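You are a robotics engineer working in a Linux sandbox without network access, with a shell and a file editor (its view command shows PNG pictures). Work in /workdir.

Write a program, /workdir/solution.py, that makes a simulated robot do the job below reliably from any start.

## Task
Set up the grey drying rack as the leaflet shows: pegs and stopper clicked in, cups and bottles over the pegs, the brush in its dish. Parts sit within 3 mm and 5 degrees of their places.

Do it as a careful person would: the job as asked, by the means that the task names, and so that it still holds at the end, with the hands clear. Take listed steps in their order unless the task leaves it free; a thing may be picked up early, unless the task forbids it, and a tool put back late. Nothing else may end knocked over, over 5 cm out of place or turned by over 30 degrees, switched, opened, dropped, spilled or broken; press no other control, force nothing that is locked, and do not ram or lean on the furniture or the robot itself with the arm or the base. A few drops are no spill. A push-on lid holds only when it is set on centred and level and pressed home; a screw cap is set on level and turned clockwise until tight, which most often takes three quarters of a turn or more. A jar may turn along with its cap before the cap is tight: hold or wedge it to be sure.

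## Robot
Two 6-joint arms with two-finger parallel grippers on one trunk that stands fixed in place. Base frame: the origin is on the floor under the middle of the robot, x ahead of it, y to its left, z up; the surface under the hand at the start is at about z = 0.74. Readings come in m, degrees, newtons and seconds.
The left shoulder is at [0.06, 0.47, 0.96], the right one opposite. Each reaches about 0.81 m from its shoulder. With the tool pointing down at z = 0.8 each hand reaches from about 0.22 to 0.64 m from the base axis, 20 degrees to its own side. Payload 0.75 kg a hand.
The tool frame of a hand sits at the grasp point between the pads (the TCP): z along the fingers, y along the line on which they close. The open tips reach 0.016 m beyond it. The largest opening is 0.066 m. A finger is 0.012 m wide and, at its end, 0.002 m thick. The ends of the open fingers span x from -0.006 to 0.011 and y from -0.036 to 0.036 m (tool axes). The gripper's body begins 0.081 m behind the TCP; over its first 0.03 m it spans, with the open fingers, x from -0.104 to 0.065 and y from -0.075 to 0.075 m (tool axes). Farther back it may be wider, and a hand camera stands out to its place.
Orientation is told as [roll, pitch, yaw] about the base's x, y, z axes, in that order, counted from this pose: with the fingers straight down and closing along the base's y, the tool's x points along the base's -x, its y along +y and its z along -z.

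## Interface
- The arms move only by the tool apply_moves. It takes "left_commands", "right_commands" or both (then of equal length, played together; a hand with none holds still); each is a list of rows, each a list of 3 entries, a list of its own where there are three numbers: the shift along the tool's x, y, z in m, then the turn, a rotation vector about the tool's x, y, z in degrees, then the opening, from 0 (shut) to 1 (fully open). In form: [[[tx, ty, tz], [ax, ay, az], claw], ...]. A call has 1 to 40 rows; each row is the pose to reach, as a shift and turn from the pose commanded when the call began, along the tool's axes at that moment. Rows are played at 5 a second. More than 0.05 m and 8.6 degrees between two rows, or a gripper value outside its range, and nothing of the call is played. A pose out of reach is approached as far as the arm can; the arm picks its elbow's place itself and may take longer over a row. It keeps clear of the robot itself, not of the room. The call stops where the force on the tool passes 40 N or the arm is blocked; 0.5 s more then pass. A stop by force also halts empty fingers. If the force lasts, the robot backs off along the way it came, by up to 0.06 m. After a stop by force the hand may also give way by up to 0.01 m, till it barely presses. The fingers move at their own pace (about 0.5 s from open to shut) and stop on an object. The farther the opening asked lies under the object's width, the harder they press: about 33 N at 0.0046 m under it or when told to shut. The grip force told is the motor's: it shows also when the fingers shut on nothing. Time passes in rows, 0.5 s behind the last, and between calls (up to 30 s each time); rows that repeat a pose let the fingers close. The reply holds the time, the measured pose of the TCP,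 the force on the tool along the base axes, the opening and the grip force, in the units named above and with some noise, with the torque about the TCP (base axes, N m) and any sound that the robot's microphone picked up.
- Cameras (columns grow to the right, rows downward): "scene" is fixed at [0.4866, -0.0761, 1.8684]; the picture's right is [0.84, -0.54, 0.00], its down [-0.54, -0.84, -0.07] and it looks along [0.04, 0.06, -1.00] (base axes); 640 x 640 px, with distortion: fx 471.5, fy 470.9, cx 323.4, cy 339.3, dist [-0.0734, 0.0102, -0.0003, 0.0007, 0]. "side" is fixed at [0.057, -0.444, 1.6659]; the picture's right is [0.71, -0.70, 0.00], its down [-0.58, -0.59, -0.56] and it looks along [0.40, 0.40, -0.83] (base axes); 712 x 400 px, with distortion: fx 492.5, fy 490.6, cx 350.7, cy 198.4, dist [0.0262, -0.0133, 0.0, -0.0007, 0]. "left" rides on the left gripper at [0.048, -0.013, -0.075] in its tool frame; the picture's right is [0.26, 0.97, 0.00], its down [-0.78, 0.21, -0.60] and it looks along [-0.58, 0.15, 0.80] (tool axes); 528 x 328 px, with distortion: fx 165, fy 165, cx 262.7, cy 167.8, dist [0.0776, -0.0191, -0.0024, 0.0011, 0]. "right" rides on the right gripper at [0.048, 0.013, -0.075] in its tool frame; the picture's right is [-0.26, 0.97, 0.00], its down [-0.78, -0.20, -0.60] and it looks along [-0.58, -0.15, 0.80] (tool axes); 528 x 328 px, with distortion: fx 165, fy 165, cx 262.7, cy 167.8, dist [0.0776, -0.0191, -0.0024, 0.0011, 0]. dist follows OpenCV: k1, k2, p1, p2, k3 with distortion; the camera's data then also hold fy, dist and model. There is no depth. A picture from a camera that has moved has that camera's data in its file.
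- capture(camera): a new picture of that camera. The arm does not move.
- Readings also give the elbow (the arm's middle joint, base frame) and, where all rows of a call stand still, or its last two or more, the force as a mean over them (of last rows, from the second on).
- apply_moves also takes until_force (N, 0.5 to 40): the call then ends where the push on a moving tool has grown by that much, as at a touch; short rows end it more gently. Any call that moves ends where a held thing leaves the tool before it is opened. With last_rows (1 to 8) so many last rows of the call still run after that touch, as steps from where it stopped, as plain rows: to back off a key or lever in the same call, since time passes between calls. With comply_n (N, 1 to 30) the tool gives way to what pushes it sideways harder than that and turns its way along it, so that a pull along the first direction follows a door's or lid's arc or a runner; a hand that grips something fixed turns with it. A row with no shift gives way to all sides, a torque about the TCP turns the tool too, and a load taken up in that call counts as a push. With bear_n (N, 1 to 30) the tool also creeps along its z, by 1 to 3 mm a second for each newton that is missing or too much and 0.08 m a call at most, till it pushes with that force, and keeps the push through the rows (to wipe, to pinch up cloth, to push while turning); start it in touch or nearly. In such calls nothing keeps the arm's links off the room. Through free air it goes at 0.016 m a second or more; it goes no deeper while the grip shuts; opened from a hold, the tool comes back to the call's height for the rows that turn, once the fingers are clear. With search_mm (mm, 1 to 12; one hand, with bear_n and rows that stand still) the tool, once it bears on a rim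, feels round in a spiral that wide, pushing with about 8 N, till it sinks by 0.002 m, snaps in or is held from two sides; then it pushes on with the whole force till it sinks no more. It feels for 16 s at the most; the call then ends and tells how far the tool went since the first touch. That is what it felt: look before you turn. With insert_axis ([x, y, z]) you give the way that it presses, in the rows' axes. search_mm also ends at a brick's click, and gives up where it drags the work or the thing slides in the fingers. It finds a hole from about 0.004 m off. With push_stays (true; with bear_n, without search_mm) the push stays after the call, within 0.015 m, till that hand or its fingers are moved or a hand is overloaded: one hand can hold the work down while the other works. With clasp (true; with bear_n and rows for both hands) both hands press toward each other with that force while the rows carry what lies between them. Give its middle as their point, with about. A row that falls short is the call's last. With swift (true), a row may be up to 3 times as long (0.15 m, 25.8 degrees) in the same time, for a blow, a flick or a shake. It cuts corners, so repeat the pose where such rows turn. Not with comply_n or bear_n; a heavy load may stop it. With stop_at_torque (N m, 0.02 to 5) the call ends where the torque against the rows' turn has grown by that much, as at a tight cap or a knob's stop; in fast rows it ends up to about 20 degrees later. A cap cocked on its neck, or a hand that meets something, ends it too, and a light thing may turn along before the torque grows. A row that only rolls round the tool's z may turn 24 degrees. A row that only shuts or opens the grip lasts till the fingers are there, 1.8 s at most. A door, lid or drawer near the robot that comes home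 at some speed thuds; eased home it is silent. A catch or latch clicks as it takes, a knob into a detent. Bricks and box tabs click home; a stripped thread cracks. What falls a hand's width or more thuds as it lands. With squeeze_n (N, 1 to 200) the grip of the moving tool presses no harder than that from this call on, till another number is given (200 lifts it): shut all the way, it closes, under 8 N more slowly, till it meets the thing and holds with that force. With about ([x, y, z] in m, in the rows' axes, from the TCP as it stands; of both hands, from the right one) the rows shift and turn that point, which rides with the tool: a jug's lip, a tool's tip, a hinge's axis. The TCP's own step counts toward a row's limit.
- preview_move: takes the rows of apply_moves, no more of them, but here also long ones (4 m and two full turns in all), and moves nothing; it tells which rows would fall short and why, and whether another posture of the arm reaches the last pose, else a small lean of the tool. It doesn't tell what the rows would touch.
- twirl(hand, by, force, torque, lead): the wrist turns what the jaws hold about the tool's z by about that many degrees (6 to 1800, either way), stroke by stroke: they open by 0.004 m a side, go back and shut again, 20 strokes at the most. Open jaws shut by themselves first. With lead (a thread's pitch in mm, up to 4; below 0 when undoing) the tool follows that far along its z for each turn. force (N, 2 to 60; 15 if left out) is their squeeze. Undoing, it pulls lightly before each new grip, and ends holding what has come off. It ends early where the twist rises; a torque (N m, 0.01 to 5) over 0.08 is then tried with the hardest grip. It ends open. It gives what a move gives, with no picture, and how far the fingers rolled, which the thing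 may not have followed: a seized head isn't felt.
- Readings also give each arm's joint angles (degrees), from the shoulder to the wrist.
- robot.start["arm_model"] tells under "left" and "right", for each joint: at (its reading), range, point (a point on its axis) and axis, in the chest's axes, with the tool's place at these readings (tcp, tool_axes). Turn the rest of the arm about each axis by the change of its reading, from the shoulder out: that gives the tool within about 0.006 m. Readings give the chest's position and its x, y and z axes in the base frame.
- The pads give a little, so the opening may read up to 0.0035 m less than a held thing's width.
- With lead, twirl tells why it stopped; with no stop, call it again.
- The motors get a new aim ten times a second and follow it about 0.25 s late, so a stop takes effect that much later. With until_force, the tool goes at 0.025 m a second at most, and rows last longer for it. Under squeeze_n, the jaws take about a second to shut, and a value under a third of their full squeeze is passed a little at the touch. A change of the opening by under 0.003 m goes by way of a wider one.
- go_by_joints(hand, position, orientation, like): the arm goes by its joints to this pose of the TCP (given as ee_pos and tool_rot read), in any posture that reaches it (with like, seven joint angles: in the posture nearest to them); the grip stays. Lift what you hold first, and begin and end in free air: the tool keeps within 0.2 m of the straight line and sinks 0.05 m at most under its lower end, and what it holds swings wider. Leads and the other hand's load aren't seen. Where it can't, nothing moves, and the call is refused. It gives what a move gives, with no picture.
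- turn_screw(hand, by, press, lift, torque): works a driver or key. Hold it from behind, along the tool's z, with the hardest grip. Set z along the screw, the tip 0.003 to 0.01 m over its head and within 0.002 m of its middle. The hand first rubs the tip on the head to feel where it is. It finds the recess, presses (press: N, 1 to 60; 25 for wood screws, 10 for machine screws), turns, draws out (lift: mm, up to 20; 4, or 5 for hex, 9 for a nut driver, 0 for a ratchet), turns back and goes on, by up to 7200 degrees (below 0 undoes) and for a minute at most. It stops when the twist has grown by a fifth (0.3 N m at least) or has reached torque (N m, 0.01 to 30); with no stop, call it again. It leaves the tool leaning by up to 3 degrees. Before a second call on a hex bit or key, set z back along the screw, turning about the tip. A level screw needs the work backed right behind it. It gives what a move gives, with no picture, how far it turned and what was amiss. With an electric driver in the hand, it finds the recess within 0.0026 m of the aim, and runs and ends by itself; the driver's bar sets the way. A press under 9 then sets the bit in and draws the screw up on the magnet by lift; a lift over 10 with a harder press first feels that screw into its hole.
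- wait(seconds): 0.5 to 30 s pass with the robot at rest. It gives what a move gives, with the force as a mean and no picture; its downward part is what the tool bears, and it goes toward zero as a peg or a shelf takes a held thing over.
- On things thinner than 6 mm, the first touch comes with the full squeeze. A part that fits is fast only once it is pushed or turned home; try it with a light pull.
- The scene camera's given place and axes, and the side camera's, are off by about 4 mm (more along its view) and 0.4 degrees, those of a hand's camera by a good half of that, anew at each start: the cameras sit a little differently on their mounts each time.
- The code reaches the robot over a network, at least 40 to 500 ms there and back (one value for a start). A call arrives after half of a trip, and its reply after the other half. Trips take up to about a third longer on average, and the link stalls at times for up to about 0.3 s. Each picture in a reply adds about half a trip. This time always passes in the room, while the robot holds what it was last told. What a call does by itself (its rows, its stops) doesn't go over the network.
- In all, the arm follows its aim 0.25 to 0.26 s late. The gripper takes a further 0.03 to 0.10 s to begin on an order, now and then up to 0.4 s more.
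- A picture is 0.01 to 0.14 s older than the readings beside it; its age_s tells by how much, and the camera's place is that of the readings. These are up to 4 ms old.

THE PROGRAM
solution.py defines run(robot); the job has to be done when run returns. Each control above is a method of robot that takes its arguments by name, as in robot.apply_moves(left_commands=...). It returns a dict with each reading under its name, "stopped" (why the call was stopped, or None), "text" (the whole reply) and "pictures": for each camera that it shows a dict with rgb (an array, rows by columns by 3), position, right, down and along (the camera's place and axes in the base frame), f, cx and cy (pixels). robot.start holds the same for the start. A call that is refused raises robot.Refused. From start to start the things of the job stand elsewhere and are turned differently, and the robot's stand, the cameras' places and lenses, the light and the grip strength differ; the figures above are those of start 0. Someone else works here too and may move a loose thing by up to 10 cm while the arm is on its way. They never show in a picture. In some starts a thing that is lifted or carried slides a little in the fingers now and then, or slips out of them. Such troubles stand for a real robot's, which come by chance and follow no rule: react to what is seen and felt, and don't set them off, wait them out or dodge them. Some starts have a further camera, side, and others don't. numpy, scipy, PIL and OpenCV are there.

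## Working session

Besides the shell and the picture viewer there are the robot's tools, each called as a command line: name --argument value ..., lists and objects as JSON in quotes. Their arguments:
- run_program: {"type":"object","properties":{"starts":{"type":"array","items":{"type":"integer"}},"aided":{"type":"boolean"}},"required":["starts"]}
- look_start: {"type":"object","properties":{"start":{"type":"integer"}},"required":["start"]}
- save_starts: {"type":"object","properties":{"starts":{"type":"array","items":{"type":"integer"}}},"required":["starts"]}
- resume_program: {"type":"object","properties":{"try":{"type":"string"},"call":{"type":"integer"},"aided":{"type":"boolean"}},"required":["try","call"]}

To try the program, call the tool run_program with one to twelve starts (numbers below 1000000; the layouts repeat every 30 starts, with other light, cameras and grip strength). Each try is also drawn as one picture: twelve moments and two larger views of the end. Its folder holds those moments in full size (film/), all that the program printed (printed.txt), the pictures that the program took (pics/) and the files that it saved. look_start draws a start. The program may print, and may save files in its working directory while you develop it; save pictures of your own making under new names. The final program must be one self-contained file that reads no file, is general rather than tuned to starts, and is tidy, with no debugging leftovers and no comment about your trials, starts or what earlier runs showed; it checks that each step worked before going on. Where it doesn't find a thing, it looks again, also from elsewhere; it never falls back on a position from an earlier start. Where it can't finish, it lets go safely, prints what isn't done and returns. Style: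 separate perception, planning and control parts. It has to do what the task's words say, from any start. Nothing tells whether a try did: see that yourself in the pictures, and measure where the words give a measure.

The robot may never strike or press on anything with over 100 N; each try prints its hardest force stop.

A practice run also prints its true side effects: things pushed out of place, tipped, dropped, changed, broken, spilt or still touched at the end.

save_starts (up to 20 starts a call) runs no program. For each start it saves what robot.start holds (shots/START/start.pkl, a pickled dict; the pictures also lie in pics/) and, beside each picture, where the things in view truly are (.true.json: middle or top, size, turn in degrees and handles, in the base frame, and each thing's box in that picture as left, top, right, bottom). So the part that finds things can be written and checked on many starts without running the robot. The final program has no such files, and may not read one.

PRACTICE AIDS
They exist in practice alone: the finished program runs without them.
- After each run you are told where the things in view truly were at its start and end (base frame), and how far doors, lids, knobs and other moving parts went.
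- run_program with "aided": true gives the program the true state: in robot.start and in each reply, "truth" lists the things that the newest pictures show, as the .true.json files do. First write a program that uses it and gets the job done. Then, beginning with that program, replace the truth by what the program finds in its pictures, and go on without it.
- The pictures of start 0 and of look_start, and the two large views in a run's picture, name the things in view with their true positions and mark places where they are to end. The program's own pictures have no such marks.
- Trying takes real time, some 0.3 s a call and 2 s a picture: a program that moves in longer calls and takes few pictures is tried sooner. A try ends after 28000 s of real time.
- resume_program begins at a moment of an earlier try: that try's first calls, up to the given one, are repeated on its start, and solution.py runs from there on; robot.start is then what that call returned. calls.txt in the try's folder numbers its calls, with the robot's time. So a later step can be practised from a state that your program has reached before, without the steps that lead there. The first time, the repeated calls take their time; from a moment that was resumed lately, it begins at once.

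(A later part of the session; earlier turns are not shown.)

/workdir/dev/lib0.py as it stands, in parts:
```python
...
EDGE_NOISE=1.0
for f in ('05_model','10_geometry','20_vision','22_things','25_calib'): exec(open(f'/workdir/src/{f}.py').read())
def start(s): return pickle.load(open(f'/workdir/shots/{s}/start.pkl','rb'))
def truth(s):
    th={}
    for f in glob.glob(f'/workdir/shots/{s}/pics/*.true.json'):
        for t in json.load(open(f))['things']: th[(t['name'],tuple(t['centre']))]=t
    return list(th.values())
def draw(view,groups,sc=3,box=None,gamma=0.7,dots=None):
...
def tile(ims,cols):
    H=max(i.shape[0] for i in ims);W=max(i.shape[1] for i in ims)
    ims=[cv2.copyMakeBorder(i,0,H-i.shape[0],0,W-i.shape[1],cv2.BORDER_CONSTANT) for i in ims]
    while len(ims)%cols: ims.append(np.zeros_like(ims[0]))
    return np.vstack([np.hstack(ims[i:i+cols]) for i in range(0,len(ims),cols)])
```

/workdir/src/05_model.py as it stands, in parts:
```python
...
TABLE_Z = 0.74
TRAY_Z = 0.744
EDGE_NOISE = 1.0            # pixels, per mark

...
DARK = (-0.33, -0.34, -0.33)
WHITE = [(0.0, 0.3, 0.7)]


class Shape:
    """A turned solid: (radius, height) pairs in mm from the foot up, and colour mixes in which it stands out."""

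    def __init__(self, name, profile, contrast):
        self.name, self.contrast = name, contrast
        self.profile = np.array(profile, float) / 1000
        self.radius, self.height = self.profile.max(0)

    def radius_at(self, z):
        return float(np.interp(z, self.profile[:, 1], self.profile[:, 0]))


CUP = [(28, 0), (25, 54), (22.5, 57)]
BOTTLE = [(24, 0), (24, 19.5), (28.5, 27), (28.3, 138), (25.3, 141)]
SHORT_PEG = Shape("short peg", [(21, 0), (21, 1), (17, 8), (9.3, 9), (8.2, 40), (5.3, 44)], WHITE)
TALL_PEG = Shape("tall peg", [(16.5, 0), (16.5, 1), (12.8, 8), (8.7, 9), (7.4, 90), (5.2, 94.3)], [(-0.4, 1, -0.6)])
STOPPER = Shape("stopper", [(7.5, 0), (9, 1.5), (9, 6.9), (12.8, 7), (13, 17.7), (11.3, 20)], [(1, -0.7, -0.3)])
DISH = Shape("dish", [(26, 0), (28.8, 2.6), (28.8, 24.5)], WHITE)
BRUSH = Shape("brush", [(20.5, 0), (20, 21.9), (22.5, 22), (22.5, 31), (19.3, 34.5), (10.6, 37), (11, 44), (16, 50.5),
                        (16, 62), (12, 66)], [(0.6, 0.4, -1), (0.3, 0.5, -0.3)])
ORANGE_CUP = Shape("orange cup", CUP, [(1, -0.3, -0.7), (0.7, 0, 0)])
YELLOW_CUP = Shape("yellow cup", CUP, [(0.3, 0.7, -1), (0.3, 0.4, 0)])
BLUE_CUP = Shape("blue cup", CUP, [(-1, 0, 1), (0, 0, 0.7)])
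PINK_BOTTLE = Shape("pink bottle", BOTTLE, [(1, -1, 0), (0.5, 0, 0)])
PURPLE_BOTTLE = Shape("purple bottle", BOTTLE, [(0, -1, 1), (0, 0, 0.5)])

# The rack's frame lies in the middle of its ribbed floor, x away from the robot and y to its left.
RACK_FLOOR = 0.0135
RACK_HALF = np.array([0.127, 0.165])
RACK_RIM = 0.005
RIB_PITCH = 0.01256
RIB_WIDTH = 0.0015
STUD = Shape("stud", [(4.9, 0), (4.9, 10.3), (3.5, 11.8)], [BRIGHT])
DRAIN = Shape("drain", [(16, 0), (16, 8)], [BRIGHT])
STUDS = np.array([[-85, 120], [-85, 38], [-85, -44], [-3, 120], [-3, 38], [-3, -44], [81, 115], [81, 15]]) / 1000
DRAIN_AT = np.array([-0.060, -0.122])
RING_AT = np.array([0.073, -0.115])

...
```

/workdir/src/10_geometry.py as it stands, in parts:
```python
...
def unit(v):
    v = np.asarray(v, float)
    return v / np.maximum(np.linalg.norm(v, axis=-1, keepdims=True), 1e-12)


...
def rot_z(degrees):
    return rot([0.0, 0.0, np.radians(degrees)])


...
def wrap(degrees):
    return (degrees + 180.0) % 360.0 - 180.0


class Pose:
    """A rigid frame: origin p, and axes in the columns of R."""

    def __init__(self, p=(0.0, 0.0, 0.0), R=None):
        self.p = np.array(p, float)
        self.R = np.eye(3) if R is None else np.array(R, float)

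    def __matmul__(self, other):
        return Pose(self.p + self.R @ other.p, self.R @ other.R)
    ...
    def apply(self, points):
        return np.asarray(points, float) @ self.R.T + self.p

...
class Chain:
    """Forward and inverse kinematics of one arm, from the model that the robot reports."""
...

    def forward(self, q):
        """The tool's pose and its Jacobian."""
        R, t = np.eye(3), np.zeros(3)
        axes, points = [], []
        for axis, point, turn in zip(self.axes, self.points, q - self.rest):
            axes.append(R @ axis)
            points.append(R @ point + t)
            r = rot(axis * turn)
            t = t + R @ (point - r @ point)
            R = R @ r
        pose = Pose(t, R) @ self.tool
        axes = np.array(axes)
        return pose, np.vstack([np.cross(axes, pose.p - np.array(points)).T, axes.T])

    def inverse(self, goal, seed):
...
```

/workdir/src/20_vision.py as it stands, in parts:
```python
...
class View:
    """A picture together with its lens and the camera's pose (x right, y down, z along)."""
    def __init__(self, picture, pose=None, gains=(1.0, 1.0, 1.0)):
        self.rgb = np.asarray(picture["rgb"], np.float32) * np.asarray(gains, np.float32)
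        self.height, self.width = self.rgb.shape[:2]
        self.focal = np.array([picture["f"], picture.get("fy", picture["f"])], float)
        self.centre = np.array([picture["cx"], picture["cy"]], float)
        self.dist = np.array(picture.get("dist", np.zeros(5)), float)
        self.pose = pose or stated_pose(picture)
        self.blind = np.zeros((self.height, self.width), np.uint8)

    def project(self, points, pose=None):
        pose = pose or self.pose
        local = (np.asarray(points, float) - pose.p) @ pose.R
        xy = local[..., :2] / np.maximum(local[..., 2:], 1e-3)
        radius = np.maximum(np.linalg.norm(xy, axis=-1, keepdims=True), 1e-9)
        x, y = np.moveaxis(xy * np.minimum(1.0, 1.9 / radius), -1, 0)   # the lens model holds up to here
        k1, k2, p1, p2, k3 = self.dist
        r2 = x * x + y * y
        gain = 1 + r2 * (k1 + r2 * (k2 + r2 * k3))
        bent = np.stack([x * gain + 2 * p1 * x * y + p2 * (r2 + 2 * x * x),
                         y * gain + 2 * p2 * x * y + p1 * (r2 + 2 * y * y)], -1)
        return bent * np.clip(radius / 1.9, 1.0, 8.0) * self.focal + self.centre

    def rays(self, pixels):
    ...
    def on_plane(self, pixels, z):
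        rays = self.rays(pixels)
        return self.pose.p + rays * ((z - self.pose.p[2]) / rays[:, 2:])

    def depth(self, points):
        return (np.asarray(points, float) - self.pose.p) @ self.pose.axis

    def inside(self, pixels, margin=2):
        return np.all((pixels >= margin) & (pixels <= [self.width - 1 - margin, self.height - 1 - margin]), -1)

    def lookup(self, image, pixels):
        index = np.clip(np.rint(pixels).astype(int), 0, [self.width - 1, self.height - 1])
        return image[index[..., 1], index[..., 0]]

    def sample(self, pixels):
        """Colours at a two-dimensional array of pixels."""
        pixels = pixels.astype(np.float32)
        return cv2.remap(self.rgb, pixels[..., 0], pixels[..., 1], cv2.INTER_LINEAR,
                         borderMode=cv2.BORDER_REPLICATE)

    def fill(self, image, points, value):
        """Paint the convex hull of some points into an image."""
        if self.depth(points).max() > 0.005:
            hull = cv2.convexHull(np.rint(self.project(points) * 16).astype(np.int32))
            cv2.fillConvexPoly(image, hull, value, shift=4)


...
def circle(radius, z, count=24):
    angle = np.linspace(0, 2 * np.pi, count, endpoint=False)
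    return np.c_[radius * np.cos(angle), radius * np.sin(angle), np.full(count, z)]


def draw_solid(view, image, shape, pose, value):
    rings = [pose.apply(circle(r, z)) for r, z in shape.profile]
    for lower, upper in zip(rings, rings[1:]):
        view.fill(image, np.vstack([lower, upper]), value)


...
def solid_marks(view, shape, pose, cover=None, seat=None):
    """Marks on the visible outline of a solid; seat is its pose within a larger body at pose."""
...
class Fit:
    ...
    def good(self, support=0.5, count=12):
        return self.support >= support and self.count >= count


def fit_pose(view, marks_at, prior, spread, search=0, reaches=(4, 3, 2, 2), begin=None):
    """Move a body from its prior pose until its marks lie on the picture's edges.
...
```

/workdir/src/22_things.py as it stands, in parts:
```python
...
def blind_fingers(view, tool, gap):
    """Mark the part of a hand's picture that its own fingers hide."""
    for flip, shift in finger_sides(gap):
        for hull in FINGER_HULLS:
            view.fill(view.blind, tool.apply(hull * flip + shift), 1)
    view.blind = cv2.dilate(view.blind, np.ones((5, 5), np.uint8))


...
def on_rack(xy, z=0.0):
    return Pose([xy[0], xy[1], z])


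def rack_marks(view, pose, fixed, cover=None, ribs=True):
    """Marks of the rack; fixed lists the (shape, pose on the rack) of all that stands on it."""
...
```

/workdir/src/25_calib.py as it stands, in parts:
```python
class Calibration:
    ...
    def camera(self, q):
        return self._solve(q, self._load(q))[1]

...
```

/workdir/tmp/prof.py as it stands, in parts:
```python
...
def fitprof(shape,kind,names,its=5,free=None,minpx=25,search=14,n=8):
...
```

View /workdir/tmp/a.jpg

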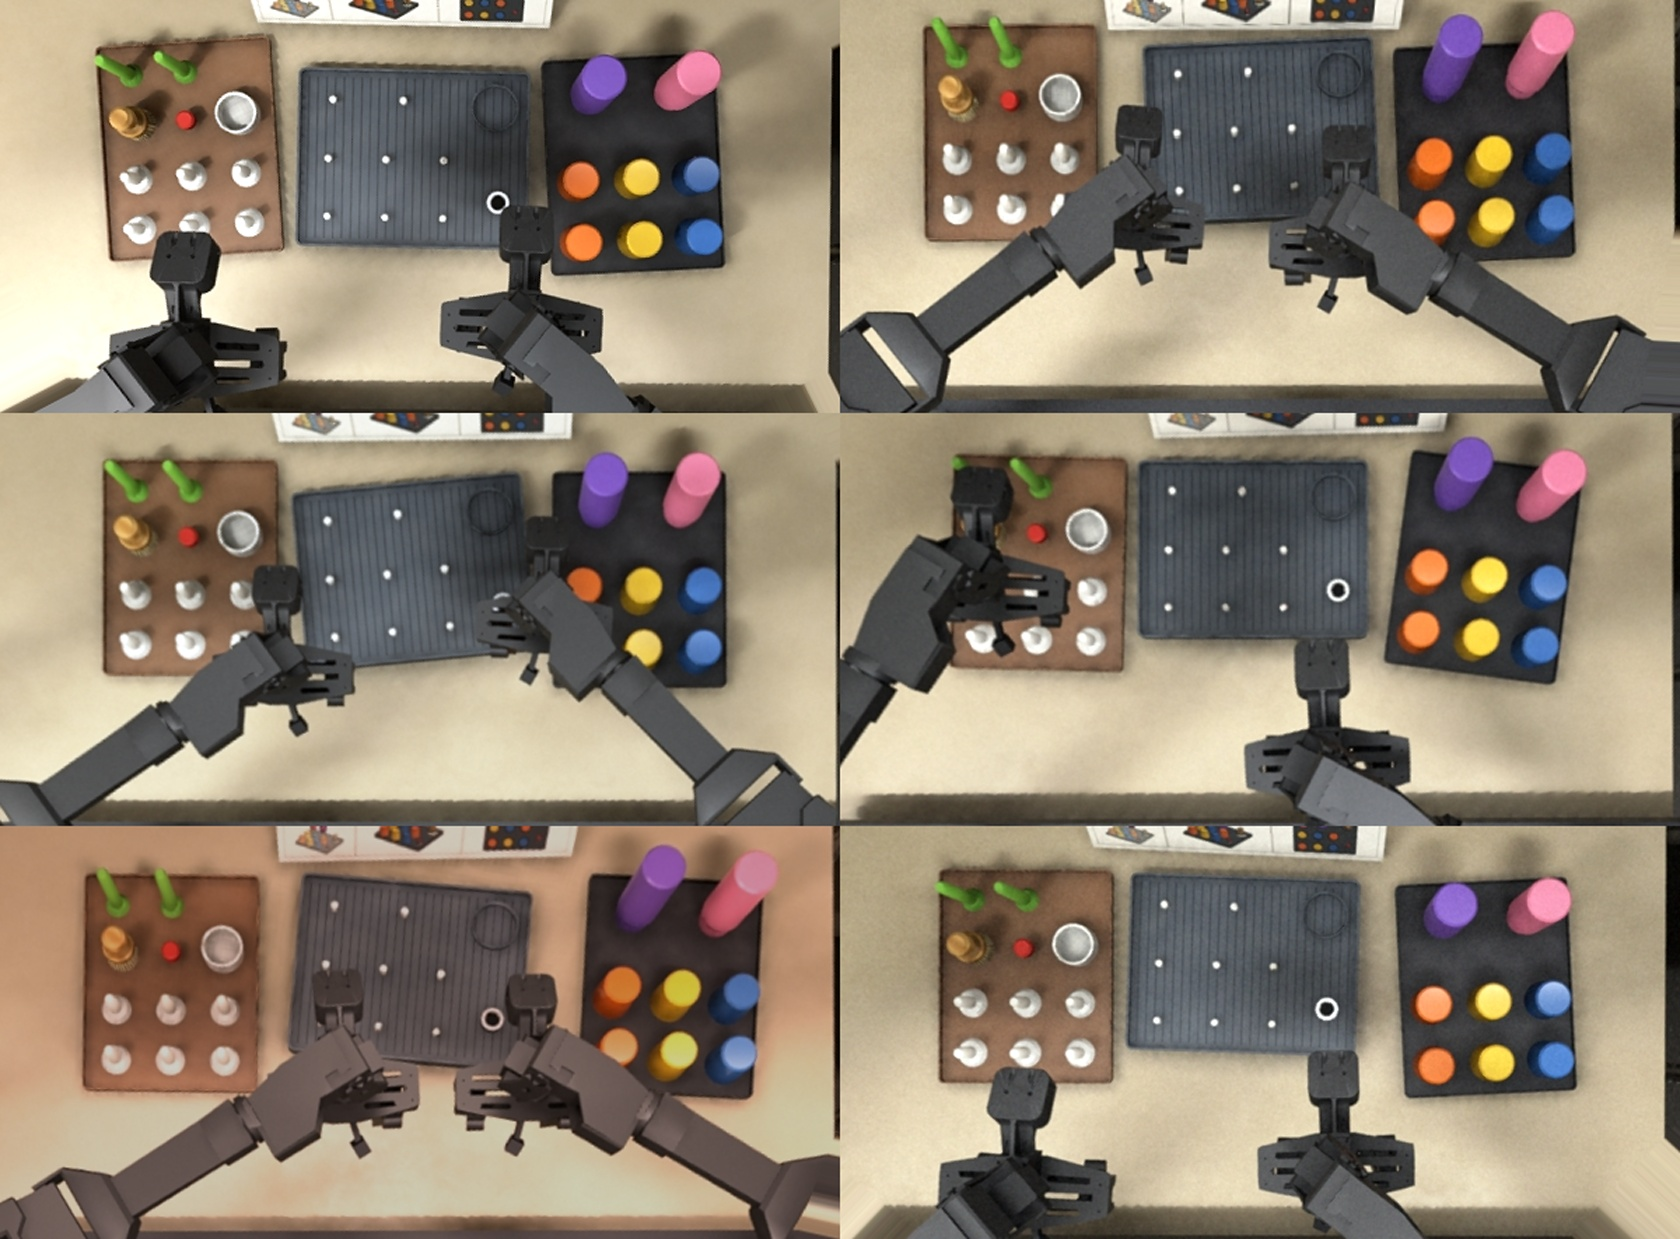

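```bash
cd /workdir; cat > src/00_head.py <<'E'
"""Sets up the drying rack as its leaflet shows.

The rack is drawn close so that both arms can work on it, is fitted out part by part in the
leaflet's order, and is pushed back. The scene camera tells where things are; the hand cameras,
calibrated on the rack, guide each grasp and each insertion, and check the result.
"""

import cv2
import numpy as np
from scipy.optimize import least_squares
from scipy.spatial.transform import Rotation


E
cat > tmp/col.py <<'E'
exec(open('dev/lib0.py').read())
import collections
S=collections.defaultdict(list)
SH={'yellow':YELLOW_CUP,'orange':ORANGE_CUP,'blue':BLUE_CUP,'pink':PINK_BOTTLE,'purple':PURPLE_BOTTLE,'dish':DISH,'pot':BRUSH,'peg':SHORT_PEG}
def stats(k,v,m):
    h=cv2.cvtColor(v.rgb/255,cv2.COLOR_RGB2HSV)[m>0]
    if len(h)>10: S[k].append(h[np.random.choice(len(h),200)])
def one(v,s,tag):
    T=truth(s); g=lambda n:[np.array(t['centre'][:2]) for t in T if n in t['name']]
    L=[(k,sh,xy) for k,sh in SH.items() for xy in g(k)]
    a,b=g('dish')[0],g('pot brush')[0]; e=unit(b-a); f=np.array([e[1],-e[0]])
    L+=[('stopper',STOPPER,a+e*.073)]+[('green',TALL_PEG,a+e*k+f*.068) for k in(.075,.145)]
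    for k,sh,xy in L:
        P=Pose([*xy,TRAY_Z])
        if v.depth(P.p)<.05: continue
        ft=fit_pose(v,lambda P:[solid_marks(v,sh,P)],P,[.008,.008,.0005,1e-4,1e-4,1e-4],search=7)
        if not ft.good(.7): continue
        m=np.zeros_like(v.blind); draw_solid(v,m,sh,ft.pose,1); stats(tag+k,v,cv2.erode(m,np.ones((3,3),np.uint8))&(v.blind==0))
    for k,pts in (('brown',[a+e*.036-f*.04,a+e*.11-f*.04,a+f*.06]),('table',[(.25,.3),(.25,-.3),(.3,0),(.7,.55),(.6,-.55)]),('black',[(g('pink')[0]+g('purple')[0])/2-[.05,0]])):
        m=np.zeros_like(v.blind)
        for p in pts: v.fill(m,np.r_[p,.744]+circle(.008,0),1)
        stats(tag+k,v,m&(v.blind==0))
def rackref(v,s):
    t=[t for t in truth(s) if 'rack' in t['name']][0]; R=Pose([*t['centre'][:2],.7535],rot_z(t['yaw']+90))
    x,y=np.meshgrid(np.linspace(-.11,.11,30),np.linspace(-.15,.15,40)); px=v.project(R.apply(np.stack([x,y,0*x],-1))); ok=v.inside(px)&(v.lookup(v.blind,px)==0)
    return np.median(v.sample(px)[ok],0)
refs=[]
for s in range(30):
    v=View(start(s)['pictures']['scene']); ref=rackref(v,s); refs.append(ref); v.rgb*=np.array([79,85,91],np.float32)/ref.astype(np.float32); one(v,s,'s ')
print(np.percentile(refs,[0,10,50,90,100],axis=0), np.median(np.array(refs)/np.array(refs)[:,1:2],0))
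D=[d for d in pickle.load(open('tmp/cal2.pkl','rb')) if d[0]=='006']
G=collections.defaultdict(list)
for d in D:
    v=View(d[4],Pose(*d[5])); blind_fingers(v,Pose(*d[6]),d[7])
    if d[3]=='cal': G[d[1],d[2]].append(rackref(v,d[1]))
    elif d[3]!='finger': v.rgb*=(np.array([79,85,91])/np.median(G[d[1],d[2]],0)).astype(np.float32); one(v,d[1],'h ')
for k in G: print(k,np.array(G[k]).round().tolist())
for k in sorted(S):
    h=np.vstack(S[k]); H=h[:,0]; c=np.degrees(np.angle(np.mean(np.exp(1j*np.radians(H))))); H=c+wrap(H-c); q=[3,15,50,85,97]
    print('%-10s %3d'%(k,len(S[k])),'H',np.percentile(H,q).round(),'S',np.percentile(h[:,1],q),'V',np.percentile(h[:,2],q))
E
python tmp/col.py
```

```text
[[ 60.11  62.75  67.3 ]
 [ 64.6   68.86  74.22]
 [ 82.23  84.96  88.11]
 [ 95.94  96.28 105.24]
 [104.85 105.56 119.16]] [0.96 1.   1.05]
(2, 'left') [[67.0, 73.0, 74.0], [59.0, 64.0, 65.0], [66.0, 72.0, 73.0], [59.0, 64.0, 65.0], [59.0, 65.0, 66.0], [63.0, 68.0, 69.0], [68.0, 74.0, 76.0], [58.0, 63.0, 64.0]]
(2, 'right') [[69.0, 73.0, 73.0], [74.0, 78.0, 79.0], [78.0, 81.0, 82.0], [70.0, 73.0, 73.0], [70.0, 73.0, 74.0], [86.0, 89.0, 90.0], [72.0, 76.0, 76.0], [68.0, 71.0, 71.0]]
(8, 'left') [[94.0, 95.0, 99.0], [76.0, 76.0, 79.0], [92.0, 92.0, 96.0], [83.0, 83.0, 87.0], [90.0, 90.0, 94.0], [83.0, 83.0, 87.0], [99.0, 99.0, 104.0], [75.0, 75.0, 78.0]]
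(8, 'right') [[86.0, 87.0, 92.0], [92.0, 93.0, 98.0], [91.0, 92.0, 97.0], [94.0, 94.0, 99.0], [83.0, 83.0, 88.0], [93.0, 94.0, 99.0], [86.0, 87.0, 92.0], [89.0, 88.0, 92.0]]
h black     14 H [-121.  -89.   43.   51.   53.] S [0.02 0.04 0.67 0.79 0.87] V [0.14 0.15 0.65 0.94 1.05]
h blue      15 H [-148. -145. -144. -142. -138.] S [0.29 0.52 0.66 0.76 0.81] V [0.12 0.22 0.41 0.7  0.83]
h brown     24 H [24. 25. 26. 28. 40.] S [0.08 0.44 0.48 0.5  0.52] V [0.4  0.49 0.6  0.67 0.79]
h dish      24 H [ 28.  32.  43.  61. 106.] S [0.03 0.04 0.1  0.17 0.35] V [0.27 0.43 0.66 0.86 0.99]
h green     32 H [60. 85. 90. 92. 94.] S [0.47 0.57 0.63 0.69 0.75] V [0.27 0.4  0.61 0.77 0.9 ]
h orange    18 H [14. 19. 22. 25. 29.] S [0.57 0.76 0.86 0.93 0.96] V [0.18 0.32 0.55 0.84 1.03]
h peg       49 H [ 21.  35.  51. 172. 199.] S [0.01 0.02 0.06 0.11 0.2 ] V [0.5  0.66 0.9  1.04 1.18]
h pink      14 H [-20. -18. -16. -10.   1.] S [0.34 0.45 0.48 0.51 0.6 ] V [0.24 0.46 0.71 0.86 1.02]
h pot        4 H [31. 33. 36. 41. 44.] S [0.34 0.37 0.54 0.65 0.73] V [0.37 0.47 0.6  0.76 0.88]
h purple    14 H [-98. -96. -94. -86. -69.] S [0.39 0.5  0.55 0.58 0.65] V [0.13 0.26 0.44 0.6  0.74]
h stopper   18 H [2. 3. 4. 5. 7.] S [0.7  0.75 0.8  0.85 0.9 ] V [0.31 0.44 0.67 0.94 1.04]
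h table     16 H [34. 37. 40. 44. 46.] S [0.23 0.23 0.27 0.29 0.64] V [0.54 0.69 0.77 0.91 0.99]
h yellow    13 H [40. 43. 45. 47. 52.] S [0.58 0.73 0.81 0.87 0.91] V [0.22 0.43 0.73 0.88 0.99]
s black     30 H [-157. -137. -118.  -94.  -69.] S [0.02 0.03 0.05 0.07 0.09] V [0.2  0.21 0.24 0.27 0.29]
s blue      34 H [-148. -145. -144. -143. -141.] S [0.41 0.53 0.61 0.72 0.77] V [0.16 0.26 0.67 0.83 0.93]
s brown     30 H [23. 24. 26. 27. 28.] S [0.37 0.41 0.44 0.46 0.48] V [0.34 0.39 0.46 0.53 0.59]
s dish      27 H [ 32.  44.  66.  93. 177.] S [0.02 0.02 0.04 0.08 0.15] V [0.33 0.43 0.62 0.79 0.96]
s green     53 H [84. 88. 91. 93. 94.] S [0.56 0.6  0.65 0.69 0.76] V [0.26 0.35 0.49 0.65 0.77]
s orange    31 H [18. 20. 23. 28. 38.] S [0.23 0.51 0.71 0.85 0.92] V [0.32 0.48 0.85 0.97 1.16]
s peg      117 H [ 32.  40.  59. 162. 205.] S [0.01 0.02 0.05 0.09 0.14] V [0.46 0.6  0.81 0.96 1.08]
s pink      30 H [-29. -23. -18. -15. -13.] S [0.27 0.36 0.44 0.49 0.51] V [0.44 0.59 0.79 0.92 1.08]
s pot       10 H [32. 33. 35. 38. 41.] S [0.36 0.47 0.58 0.66 0.74] V [0.3  0.41 0.56 0.75 0.9 ]
s purple    30 H [-100.  -99.  -97.  -95.  -92.] S [0.43 0.48 0.53 0.56 0.57] V [0.35 0.45 0.67 0.78 0.86]
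s stopper   16 H [2. 3. 3. 5. 7.] S [0.7  0.72 0.75 0.78 0.82] V [0.41 0.56 0.68 0.78 0.89]
s table     30 H [ 27.  40.  44.  88. 217.] S [0.02 0.06 0.18 0.25 0.27] V [0.17 0.43 0.74 0.89 0.98]
s yellow    41 H [40. 42. 47. 54. 75.] S [0.23 0.51 0.69 0.85 0.91] V [0.27 0.42 0.85 0.99 1.14]
```

```bash
cd /workdir; cat > tmp/z.py <<'E'
exec(open('tmp/prof.py').read().split("if __name__")[0])
A=('tray','peg','green','brush','dish','stopper'); p0=BRUSH.profile.copy()
for c in ([(-0.8,2,-1.2)],[(-0.8,2,-1.2),(0.3,0.3,-1)],[(-0.8,2,-1.2),(0.3,0.3,-1),(0.3,0.5,-0.3)],[(-0.6,1.8,-1.2),(0.7,0.1,-0.9)]):
    BRUSH.contrast=c; BRUSH.profile=p0.copy(); r=fitprof(BRUSH,'pot brush',A,n=12,minpx=35)
cv2.imwrite('tmp/a.jpg',tile(r,6))
E
python tmp/z.py
```

```text
brush 16 [(21.5, 0.0), (20.8, 21.9), (21.3, 21.9), (21.6, 32.4), (19.1, 34.1), (10.7, 36.8), (11.0, 44.1), (15.8, 50.5), (15.4, 61.8), (12.4, 64.6)] sup [0.45 0.55 0.66] off [ 1.31 -0.92  0.01] [1.36 0.91 0.08]
brush 19 [(21.4, 0.0), (20.4, 22.4), (21.5, 23.2), (21.6, 32.3), (18.9, 33.6), (10.1, 37.6), (11.1, 43.6), (15.6, 50.4), (15.6, 61.4), (11.1, 66.2)] sup [0.5  0.65 0.76] off [ 1.52 -0.85  0.02] [1.19 0.78 0.2 ]
brush 22 [(21.0, -0.0), (21.0, 22.1), (21.5, 23.0), (21.6, 32.6), (19.0, 33.7), (10.4, 37.8), (10.7, 43.9), (15.7, 50.0), (15.7, 61.8), (11.0, 66.5)] sup [0.55 0.71 0.82] off [ 1.32 -1.14  0.01] [1.17 0.85 0.22]
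brush 18 [(21.8, 0.0), (20.5, 22.4), (21.5, 23.8), (21.6, 32.0), (18.8, 33.4), (10.4, 37.4), (10.2, 44.5), (15.8, 49.5), (15.6, 61.3), (11.3, 65.8)] sup [0.59 0.71 0.81] off [ 2.   -0.59  0.02] [1.06 0.75 0.2 ]
```

View /workdir/tmp/a.jpg

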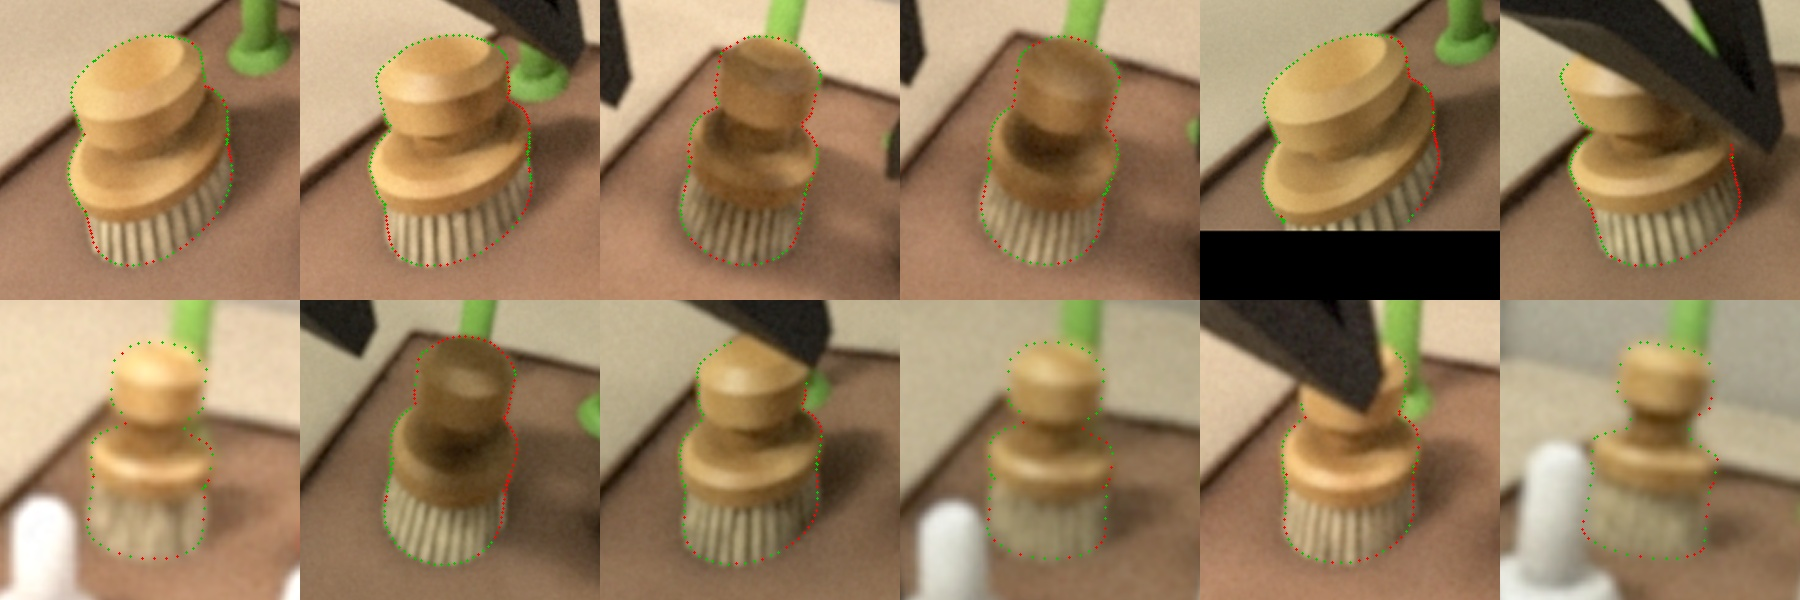

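```bash
cd /workdir; python - <<'E'
s=open('src/05_model.py').read()
a=s.index("class Shape:");b=s.index("# The rack's frame")
s=s[:a]+'''class Shape:
    """A turned solid.

    profile: (radius, height) pairs in mm from the foot up.
    contrast: mixes of red, green and blue in which it stands out from what is around it.
    colour: its ranges of hue and saturation, and its least brightness.
    grips: heights in mm at which it can be gripped, the best first."""

    def __init__(self, name, profile, contrast, colour=None, grips=()):
        self.name, self.contrast, self.colour = name, contrast, colour
        self.profile = np.array(profile, float) / 1000
        self.grips = np.array(grips, float) / 1000
        self.radius, self.height = self.profile.max(0)

    def radius_at(self, z):
        return np.interp(z, self.profile[:, 1], self.profile[:, 0])


CUP = [(28, 0), (25, 54), (22.5, 57)]
BOTTLE = [(24, 0), (24, 19.5), (28.5, 27), (28.3, 138), (25.3, 141)]
SHORT_PEG = Shape("short peg", [(21, 0), (21, 1), (17, 8), (9.3, 9), (8.2, 40), (5.3, 44)],
                  WHITE, PALE, [31])
TALL_PEG = Shape("tall peg", [(16.5, 0), (16.5, 1), (12.8, 8), (8.7, 9), (7.4, 90), (5.2, 94.3)],
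                 [(-0.4, 1, -0.6)], (72, 110, 0.42, 1.1, 0.15), [55])
STOPPER = Shape("stopper", [(7.5, 0), (9, 1.5), (9, 6.9), (12.8, 7), (13, 17.7), (11.3, 20)],
                [(1, -0.7, -0.3)], (-8, 11, 0.58, 1.1, 0.22), [24])
DISH = Shape("dish", [(26, 0), (28.8, 2.6), (28.8, 24.5)], WHITE, PALE, [25])
BRUSH = Shape("brush", [(22, 0), (20.5, 22), (21.6, 23), (21.6, 32.3), (19, 33.7), (10.4, 37.6), (10.6, 44),
                        (15.8, 50), (15.7, 61.6), (11.2, 66)],
              [(-0.6, 1.8, -1.2), (0.7, 0.1, -0.9), (0.3, 0.5, -0.3)], (30.5, 43, 0.39, 0.78, 0.22), [60])
ORANGE_CUP = Shape("orange cup", CUP, [(1, -0.3, -0.7), (0.7, 0, 0)], (12, 33, 0.55, 1.1, 0.2), [45])
YELLOW_CUP = Shape("yellow cup", CUP, [(0.3, 0.7, -1), (0.3, 0.4, 0)], (39.5, 64, 0.45, 1.1, 0.2), [45])
BLUE_CUP = Shape("blue cup", CUP, [(-1, 0, 1), (0, 0, 0.7)], (200, 230, 0.34, 1.1, 0.12), [45])
PINK_BOTTLE = Shape("pink bottle", BOTTLE, [(1, -1, 0), (0.5, 0, 0)], (322, 358, 0.22, 0.64, 0.25), [110])
PURPLE_BOTTLE = Shape("purple bottle", BOTTLE, [(0, -1, 1), (0, 0, 0.5)], (250, 290, 0.3, 1.1, 0.15), [110])

'''+s[b:]
s=s.replace("WHITE = [(0.0, 0.3, 0.7)]\n","WHITE = [(0.0, 0.3, 0.7)]\nPALE = (-400, 400, -1, 0.15, 0.48)\nRACK_GREY = np.array([79.0, 85.0, 91.0])\n")
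s=s.replace("EDGE_NOISE = 1.0","TABLE = np.array([[0.17, -0.62], [0.75, 0.62]])\nEDGE_NOISE = 1.0")
open('src/05_model.py','w').write(s)
s=open('src/20_vision.py').read()
s=s.replace('''        self.blind = np.zeros((self.height, self.width), np.uint8)

''','''        self.blind = np.zeros((self.height, self.width), np.uint8)
        self.likenesses = {}

    def likeness(self, colour):
        """How well each pixel falls within a colour's ranges, from 0 to 1."""
        if colour not in self.likenesses:
            hsv = cv2.cvtColor(cv2.GaussianBlur(self.rgb, (0, 0), 0.6) / 255, cv2.COLOR_RGB2HSV)
            hue, saturation, value = np.moveaxis(hsv, -1, 0)
            first, last, palest, deepest, darkest = colour
            room = [((last - first) / 2 - np.abs(wrap(hue - (first + last) / 2))) / 4,
                    (saturation - palest) / 0.08, (deepest - saturation) / 0.08, (value - darkest) / 0.12]
            self.likenesses[colour] = np.clip(np.minimum.reduce(room) + 0.5, 0, 1).astype(np.float32)
        return self.likenesses[colour]

''')
open('src/20_vision.py','w').write(s)
E
cat > src/23_scene.py <<'E'
def table_mask(view):
    """The part of a picture in which things on the table can appear."""
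    mask = np.zeros_like(view.blind)
    x, y = np.meshgrid(TABLE[:, 0], np.linspace(*TABLE[:, 1], 9))
    view.fill(mask, np.array([[a, b, z] for a, b in zip(x.ravel(), y.ravel()) for z in (TABLE_Z, TABLE_Z + 0.05)]), 1)
    return mask


def blobs(view, shape):
    """How much each pixel of the scene picture looks like the middle of this kind of thing."""
    size = max(shape.radius, 0.2 * shape.height) * view.focal[0] / view.depth([0.5, 0.0, TABLE_Z])
    if shape.colour is None:
        grey = cv2.GaussianBlur(view.rgb.min(2), (0, 0), 0.7)
        ground = cv2.morphologyEx(grey, cv2.MORPH_OPEN, np.ones((9, 9), np.uint8))
        likeness = np.clip((grey - ground) / (ground + 10) - 0.1, 0, 0.8) * 2
    else:
        likeness = view.likeness(shape.colour)
    likeness = likeness * (view.blind == 0)
    return cv2.GaussianBlur(likeness, (0, 0), 0.55 * size) - cv2.GaussianBlur(likeness, (0, 0), 1.3 * size)


def agreement(view, shape, pose, cover=None):
    """By how much a thing's colour fills its silhouette more than the surroundings, and the share in sight."""
    body = np.zeros_like(view.blind)
    draw_solid(view, body, shape, pose, 1)
    clear = view.blind == 0 if cover is None else (view.blind == 0) & (cover == 0)
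    width = 2 * int(2 + np.sqrt(body.sum()) / 12) + 1
    near = cv2.dilate(body, np.ones((3, 3), np.uint8))
    inner, outer = (body > 0) & clear, (cv2.dilate(near, np.ones((width, width), np.uint8)) > near) & clear
    if inner.sum() < 12 or outer.sum() < 6:
        return 0.0, 0.0
    likeness = view.likeness(shape.colour)
    return float(likeness[inner].mean() - likeness[outer].mean()), float(inner.sum() / body.sum())


def fit_standing(view, shape, guess, doubt, search, cover=None):
    """Fit an upright thing whose place on the table is known to within doubt."""
    return fit_pose(view, lambda pose: [solid_marks(view, shape, pose, cover)], guess,
                    [doubt, doubt, 0.0005, 1e-4, 1e-4, 1e-4], search)


def candidates(view, shape, count):
    """Pixels of the scene picture where things of this kind may be, the likeliest first."""
    score = blobs(view, shape) * table_mask(view)
    rows, columns = np.nonzero((score == cv2.dilate(score, np.ones((9, 9), np.uint8))) & (score > 0.06))
    order = np.argsort(-score[rows, columns])[:count]
    return np.c_[columns, rows][order].astype(float)


def find_standing(view, shape, count, cover, ground_at):
    """Upright things of one kind in the scene picture, as (rating, pose) pairs."""
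    found = []
    for pixel in candidates(view, shape, 2 * count + 4):
        if view.lookup(cover, pixel):
            continue
        xy = view.on_plane(pixel, TRAY_Z + shape.height / 2)[0, :2]
        fit = fit_standing(view, shape, Pose([*xy, ground_at(xy)]), 0.02, 7, cover)
        filled, in_sight = agreement(view, shape, fit.pose, cover)
        if in_sight > 0.6 and filled > 0.25 and fit.support > 0.45:
            found.append((filled + fit.support, fit.pose))
    return found


def find_rack(view, fixed):
    """The rack's pose in the scene picture, from the pattern of what stands on it; None if it is not there."""
    step, margin = 0.003, 60
    xs, ys = np.arange(0.27, 0.66, step), np.arange(-0.2, 0.2, step)
    x, y = np.meshgrid(xs[0] + step * np.arange(-margin, len(xs) + margin),
                       ys[0] + step * np.arange(-margin, len(ys) + margin), indexing="ij")
    fixed = [(shape, seat) for shape, seat in fixed if shape is not DRAIN]
    maps = {}
    for shape, seat in fixed:
        if shape not in maps:
            z = TABLE_Z + RACK_FLOOR + seat.p[2] + 0.6 * shape.height
            pixels = view.project(np.stack([x, y, np.full_like(x, z)], -1))
            maps[shape] = np.clip(view.lookup(cv2.dilate(blobs(view, shape), None), pixels) / 0.3, -0.2, 1)
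    best, place = 0.0, None
    for yaw in np.arange(-36, 37, 2.0):
        total = np.zeros((len(xs), len(ys)))
        for shape, seat in fixed:
            i, j = margin + np.rint((rot_z(yaw) @ seat.p)[:2] / step).astype(int)
            total += maps[shape][i:i + len(xs), j:j + len(ys)]
        i, j = np.unravel_index(total.argmax(), total.shape)
        if total[i, j] > best:
            best, place = total[i, j], Pose([xs[i], ys[j], TABLE_Z + RACK_FLOOR], rot_z(yaw))
    return place if best > 0.4 * len(fixed) else None


def fit_rack(view, guess, fixed, doubt, search, cover=None, ribs=True):
    """Fit the rack, lying flat, whose place is known to within doubt."""
    spread = [doubt, doubt, 0.001, 0.003, 0.003, 6 * doubt]
    fit = fit_pose(view, lambda pose: rack_marks(view, pose, fixed, cover, False), guess, spread, search, (4, 3))
    return fit_pose(view, lambda pose: rack_marks(view, pose, fixed, cover, ribs), guess, spread, 0, (3, 2, 2), fit.pose)


def grey_balance(view, rack):
    """The gains that give the bare rack's floor its true colour."""
    x, y = np.meshgrid(np.linspace(-0.11, 0.11, 30), np.linspace(-0.15, 0.15, 40))
    pixels = view.project(rack.apply(np.stack([x, y, np.zeros_like(x)], -1)))
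    return RACK_GREY / np.median(view.sample(pixels)[view.inside(pixels) & (view.lookup(view.blind, pixels) == 0)], 0)


def blind_arm(view, chain, q):
    """Mark what an arm hides from a fixed camera."""
    ball = np.vstack([circle(0.05, z, 8) for z in (-0.03, 0.03)])
    tool, joints = chain.forward(q)[0], chain.joint_places(q)
    for a, b in ((joints[1], joints[2]), (joints[2], joints[4]), (joints[4], tool.p - 0.1 * tool.axis)):
        view.fill(view.blind, np.vstack([a + ball, b + ball]), 1)
    for low, high in HAND_BOXES + [((-0.025, -0.06, -0.08), (0.025, 0.06, 0.016))]:
        view.fill(view.blind, tool.apply(box_corners(np.array(low) - 0.012, np.array(high) + 0.012)), 1)
E
cat >> src/05_model.py <<'E'

# The gripper's body as boxes in the tool's frame: rail, camera, the bracket opposite it, and wrist.
HAND_BOXES = [((-0.033, -0.077, -0.125), (0.033, 0.077, -0.080)), ((0.03, -0.028, -0.115), (0.067, 0.028, -0.068)),
              ((-0.106, -0.028, -0.13), (-0.03, 0.028, -0.080)), ((-0.05, -0.04, -0.23), (0.05, 0.04, -0.125))]
E
python - <<'E'
s=open('/workdir/src/10_geometry.py').read()
s=s.replace('''    def forward(self, q):
        """The tool's pose and its Jacobian."""
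        R, t''','''    def _links(self, q):
        R, t''')
s=s.replace('''        pose = Pose(t, R) @ self.tool
        axes = np.array(axes)
        return pose, np.vstack([np.cross(axes, pose.p - np.array(points)).T, axes.T])
''','''        return Pose(t, R) @ self.tool, np.array(axes), np.array(points)

    def joint_places(self, q):
        return self._links(q)[2]

    def forward(self, q):
        """The tool's pose and its Jacobian."""
        pose, axes, points = self._links(q)
        return pose, np.vstack([np.cross(axes, pose.p - points).T, axes.T])
''')
s=s.replace('''class Pose:''','''def box_corners(low, high):
    return np.stack(np.meshgrid(*zip(low, high)), -1).reshape(-1, 3)


class Pose:''')
open('/workdir/src/10_geometry.py','w').write(s)
s=open('/workdir/dev/lib0.py').read()
s=s.replace("for f in ('05_model','10_geometry','20_vision','22_things','25_calib'): exec(open(f'/workdir/src/{f}.py').read())","for f in sorted(glob.glob('/workdir/src/*.py')): exec(compile(open(f).read(),f,'exec'))")
open('/workdir/dev/lib0.py','w').write(s)
E
cat > tmp/sc.py <<'E'
exec(open('dev/lib0.py').read())
import time
fixed=[(STUD,on_rack(x)) for x in STUDS]+[(DRAIN,on_rack(DRAIN_AT))]
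K={SHORT_PEG:6,TALL_PEG:2,STOPPER:1,DISH:1,BRUSH:1,ORANGE_CUP:2,YELLOW_CUP:2,BLUE_CUP:2,PINK_BOTTLE:1,PURPLE_BOTTLE:1}
ims=[]
for s in range(30):
    st=start(s); v=View(st['pictures']['scene']); t0=time.time()
    for h in('left','right'): ch=Chain(st,h); blind_arm(v,ch,ch.rest)
    t=[t for t in truth(s) if 'rack' in t['name']][0]
    r=find_rack(v,fixed)
    if r is None: print(s,'no rack'); continue
    f=fit_rack(v,r,fixed,.01,3,ribs=False); b=v.blind; v=View(st['pictures']['scene'],gains=grey_balance(v,f.pose)); v.blind=b
    o='%d rack %s %.1f s%.2f'%(s,(f.pose.p[:2]-t['centre'][:2])*1e3,f.pose.yaw-t['yaw']-90,f.support); G=[]
    C=sorted([(r,sh,p) for sh,n in K.items() for r,p in find_standing(v,sh,n,0*v.blind,lambda xy:TRAY_Z)],key=lambda c:-c[0]); A=[]; rej=[]
    for r,sh,p in C:
        if any(np.linalg.norm((p.p-q.p)[:2])<sh.radius+h.radius-.006 for _,h,q in A): continue
        if sum(h is sh for _,h,_ in A)<K[sh]: A.append((r,sh,p))
        else: rej.append('%s %.2f'%(sh.name,r))
    print(o,len(A),'min',['%s %.2f'%(sh.name,r) for r,sh,p in A[-2:]],'rej',rej[:3],'t%.1f'%(time.time()-t0))
    if s%5==2:
        px=v.project(np.array([[.3,.55,.75],[.3,-.55,.75],[.75,.55,.75],[.75,-.55,.75]])); ims.append(draw(v,[solid_marks(v,sh,p) for r,sh,p in A]+rack_marks(v,f.pose,fixed,ribs=False),1,(*px.min(0),*px.max(0))))
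cv2.imwrite('tmp/a.jpg',tile(ims,3))
E
python tmp/sc.py
```

```text
0 rack [1.97 6.17] -0.1 s0.97 17 min ['short peg 1.06', 'short peg 0.82'] rej ['dish 1.04'] t1.2
1 rack [-0.68 -7.12] -0.2 s0.82 14 min ['short peg 1.64', 'short peg 1.57'] rej ['short peg 1.14'] t1.7
2 rack [3.58 5.22] -0.2 s0.72 16 min ['blue cup 1.45', 'short peg 1.12'] rej [] t1.1
3 rack [-2.83  3.69] 0.3 s0.81 13 min ['stopper 1.63', 'short peg 1.17'] rej [] t1.2
4 rack [0.45 5.14] -0.4 s0.69 19 min ['short peg 1.18', 'orange cup 1.12'] rej ['short peg 0.84'] t1.1
5 rack [15.62 -4.76] 0.1 s0.68 14 min ['short peg 1.11', 'short peg 1.01'] rej [] t1.0
6 rack [ 5.84 -3.75] -0.7 s0.81 18 min ['short peg 1.64', 'short peg 1.53'] rej [] t1.0
7 rack [ 4.24 -0.23] 0.4 s0.70 16 min ['short peg 1.22', 'short peg 0.98'] rej [] t1.1
8 rack [12.27 13.89] 0.1 s0.77 15 min ['blue cup 1.39', 'yellow cup 1.31'] rej [] t1.1
9 rack [ 0.61 -4.08] 0.3 s0.73 16 min ['stopper 1.44', 'short peg 1.08'] rej [] t1.1
10 rack [ 7.99 -3.74] -0.3 s0.76 18 min ['short peg 1.40', 'short peg 1.35'] rej ['short peg 1.14'] t1.1
11 rack [11.65 11.31] 0.3 s0.84 13 min ['short peg 1.14', 'short peg 1.09'] rej ['dish 0.88'] t1.0
12 rack [-0.72  1.06] 0.5 s0.75 13 min ['dish 1.61', 'short peg 1.11'] rej [] t1.1
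13 rack [-1.78  0.3 ] -0.6 s0.74 19 min ['orange cup 1.19', 'short peg 1.10'] rej ['dish 0.99', 'short peg 0.94', 'short peg 0.75'] t1.1
14 rack [-7.05  7.25] -0.1 s0.77 14 min ['short peg 1.09', 'blue cup 1.05'] rej [] t1.1
15 rack [0.09 1.47] -0.3 s0.76 16 min ['tall peg 1.29', 'short peg 1.26'] rej [] t1.2
16 rack [0.16 0.34] 0.1 s0.82 16 min ['dish 1.65', 'blue cup 1.42'] rej ['short peg 1.12', 'short peg 0.80'] t1.0
17 rack [6.39 1.17] -0.0 s0.75 11 min ['blue cup 1.72', 'short peg 1.18'] rej ['dish 0.91'] t1.0
18 rack [8.94 1.22] -0.3 s0.80 13 min ['short peg 1.68', 'stopper 1.63'] rej ['short peg 1.09'] t1.0
19 rack [-1.61 -1.25] 0.1 s0.78 13 min ['short peg 1.11', 'short peg 0.81'] rej [] t1.0
20 rack [-3.97 -1.18] -0.1 s0.77 17 min ['tall peg 1.13', 'short peg 1.02'] rej ['dish 0.88'] t1.2
21 rack [19.14 -5.37] 0.4 s0.79 13 min ['stopper 1.67', 'tall peg 1.52'] rej ['short peg 1.07', 'short peg 0.96', 'short peg 0.82'] t1.0
22 rack [80.65 -5.3 ] 0.1 s0.46 16 min ['yellow cup 1.46', 'short peg 0.98'] rej ['brush 1.22', 'short peg 0.92'] t1.2
23 rack [-2.02  5.38] -0.3 s0.73 15 min ['tall peg 1.06', 'short peg 0.96'] rej ['brush 0.74'] t1.1
24 rack [-2.24 -2.31] -0.8 s0.80 19 min ['short peg 1.09', 'short peg 0.92'] rej [] t1.3
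25 rack [12.55 -1.99] 0.3 s0.87 11 min ['yellow cup 1.28', 'short peg 1.27'] rej ['dish 0.83'] t1.2
26 rack [4.61 6.34] 0.6 s0.86 14 min ['short peg 1.37', 'short peg 1.13'] rej [] t1.0
27 rack [0.72 9.14] 0.1 s0.81 19 min ['orange cup 1.45', 'blue cup 1.33'] rej ['short peg 1.13'] t1.1
28 rack [14.33  5.92] 0.2 s0.78 14 min ['pink bottle 1.65', 'short peg 0.95'] rej [] t0.9
29 rack [ 1.57 -2.9 ] 0.0 s0.79 10 min ['brush 1.68', 'short peg 0.97'] rej [] t0.9
```

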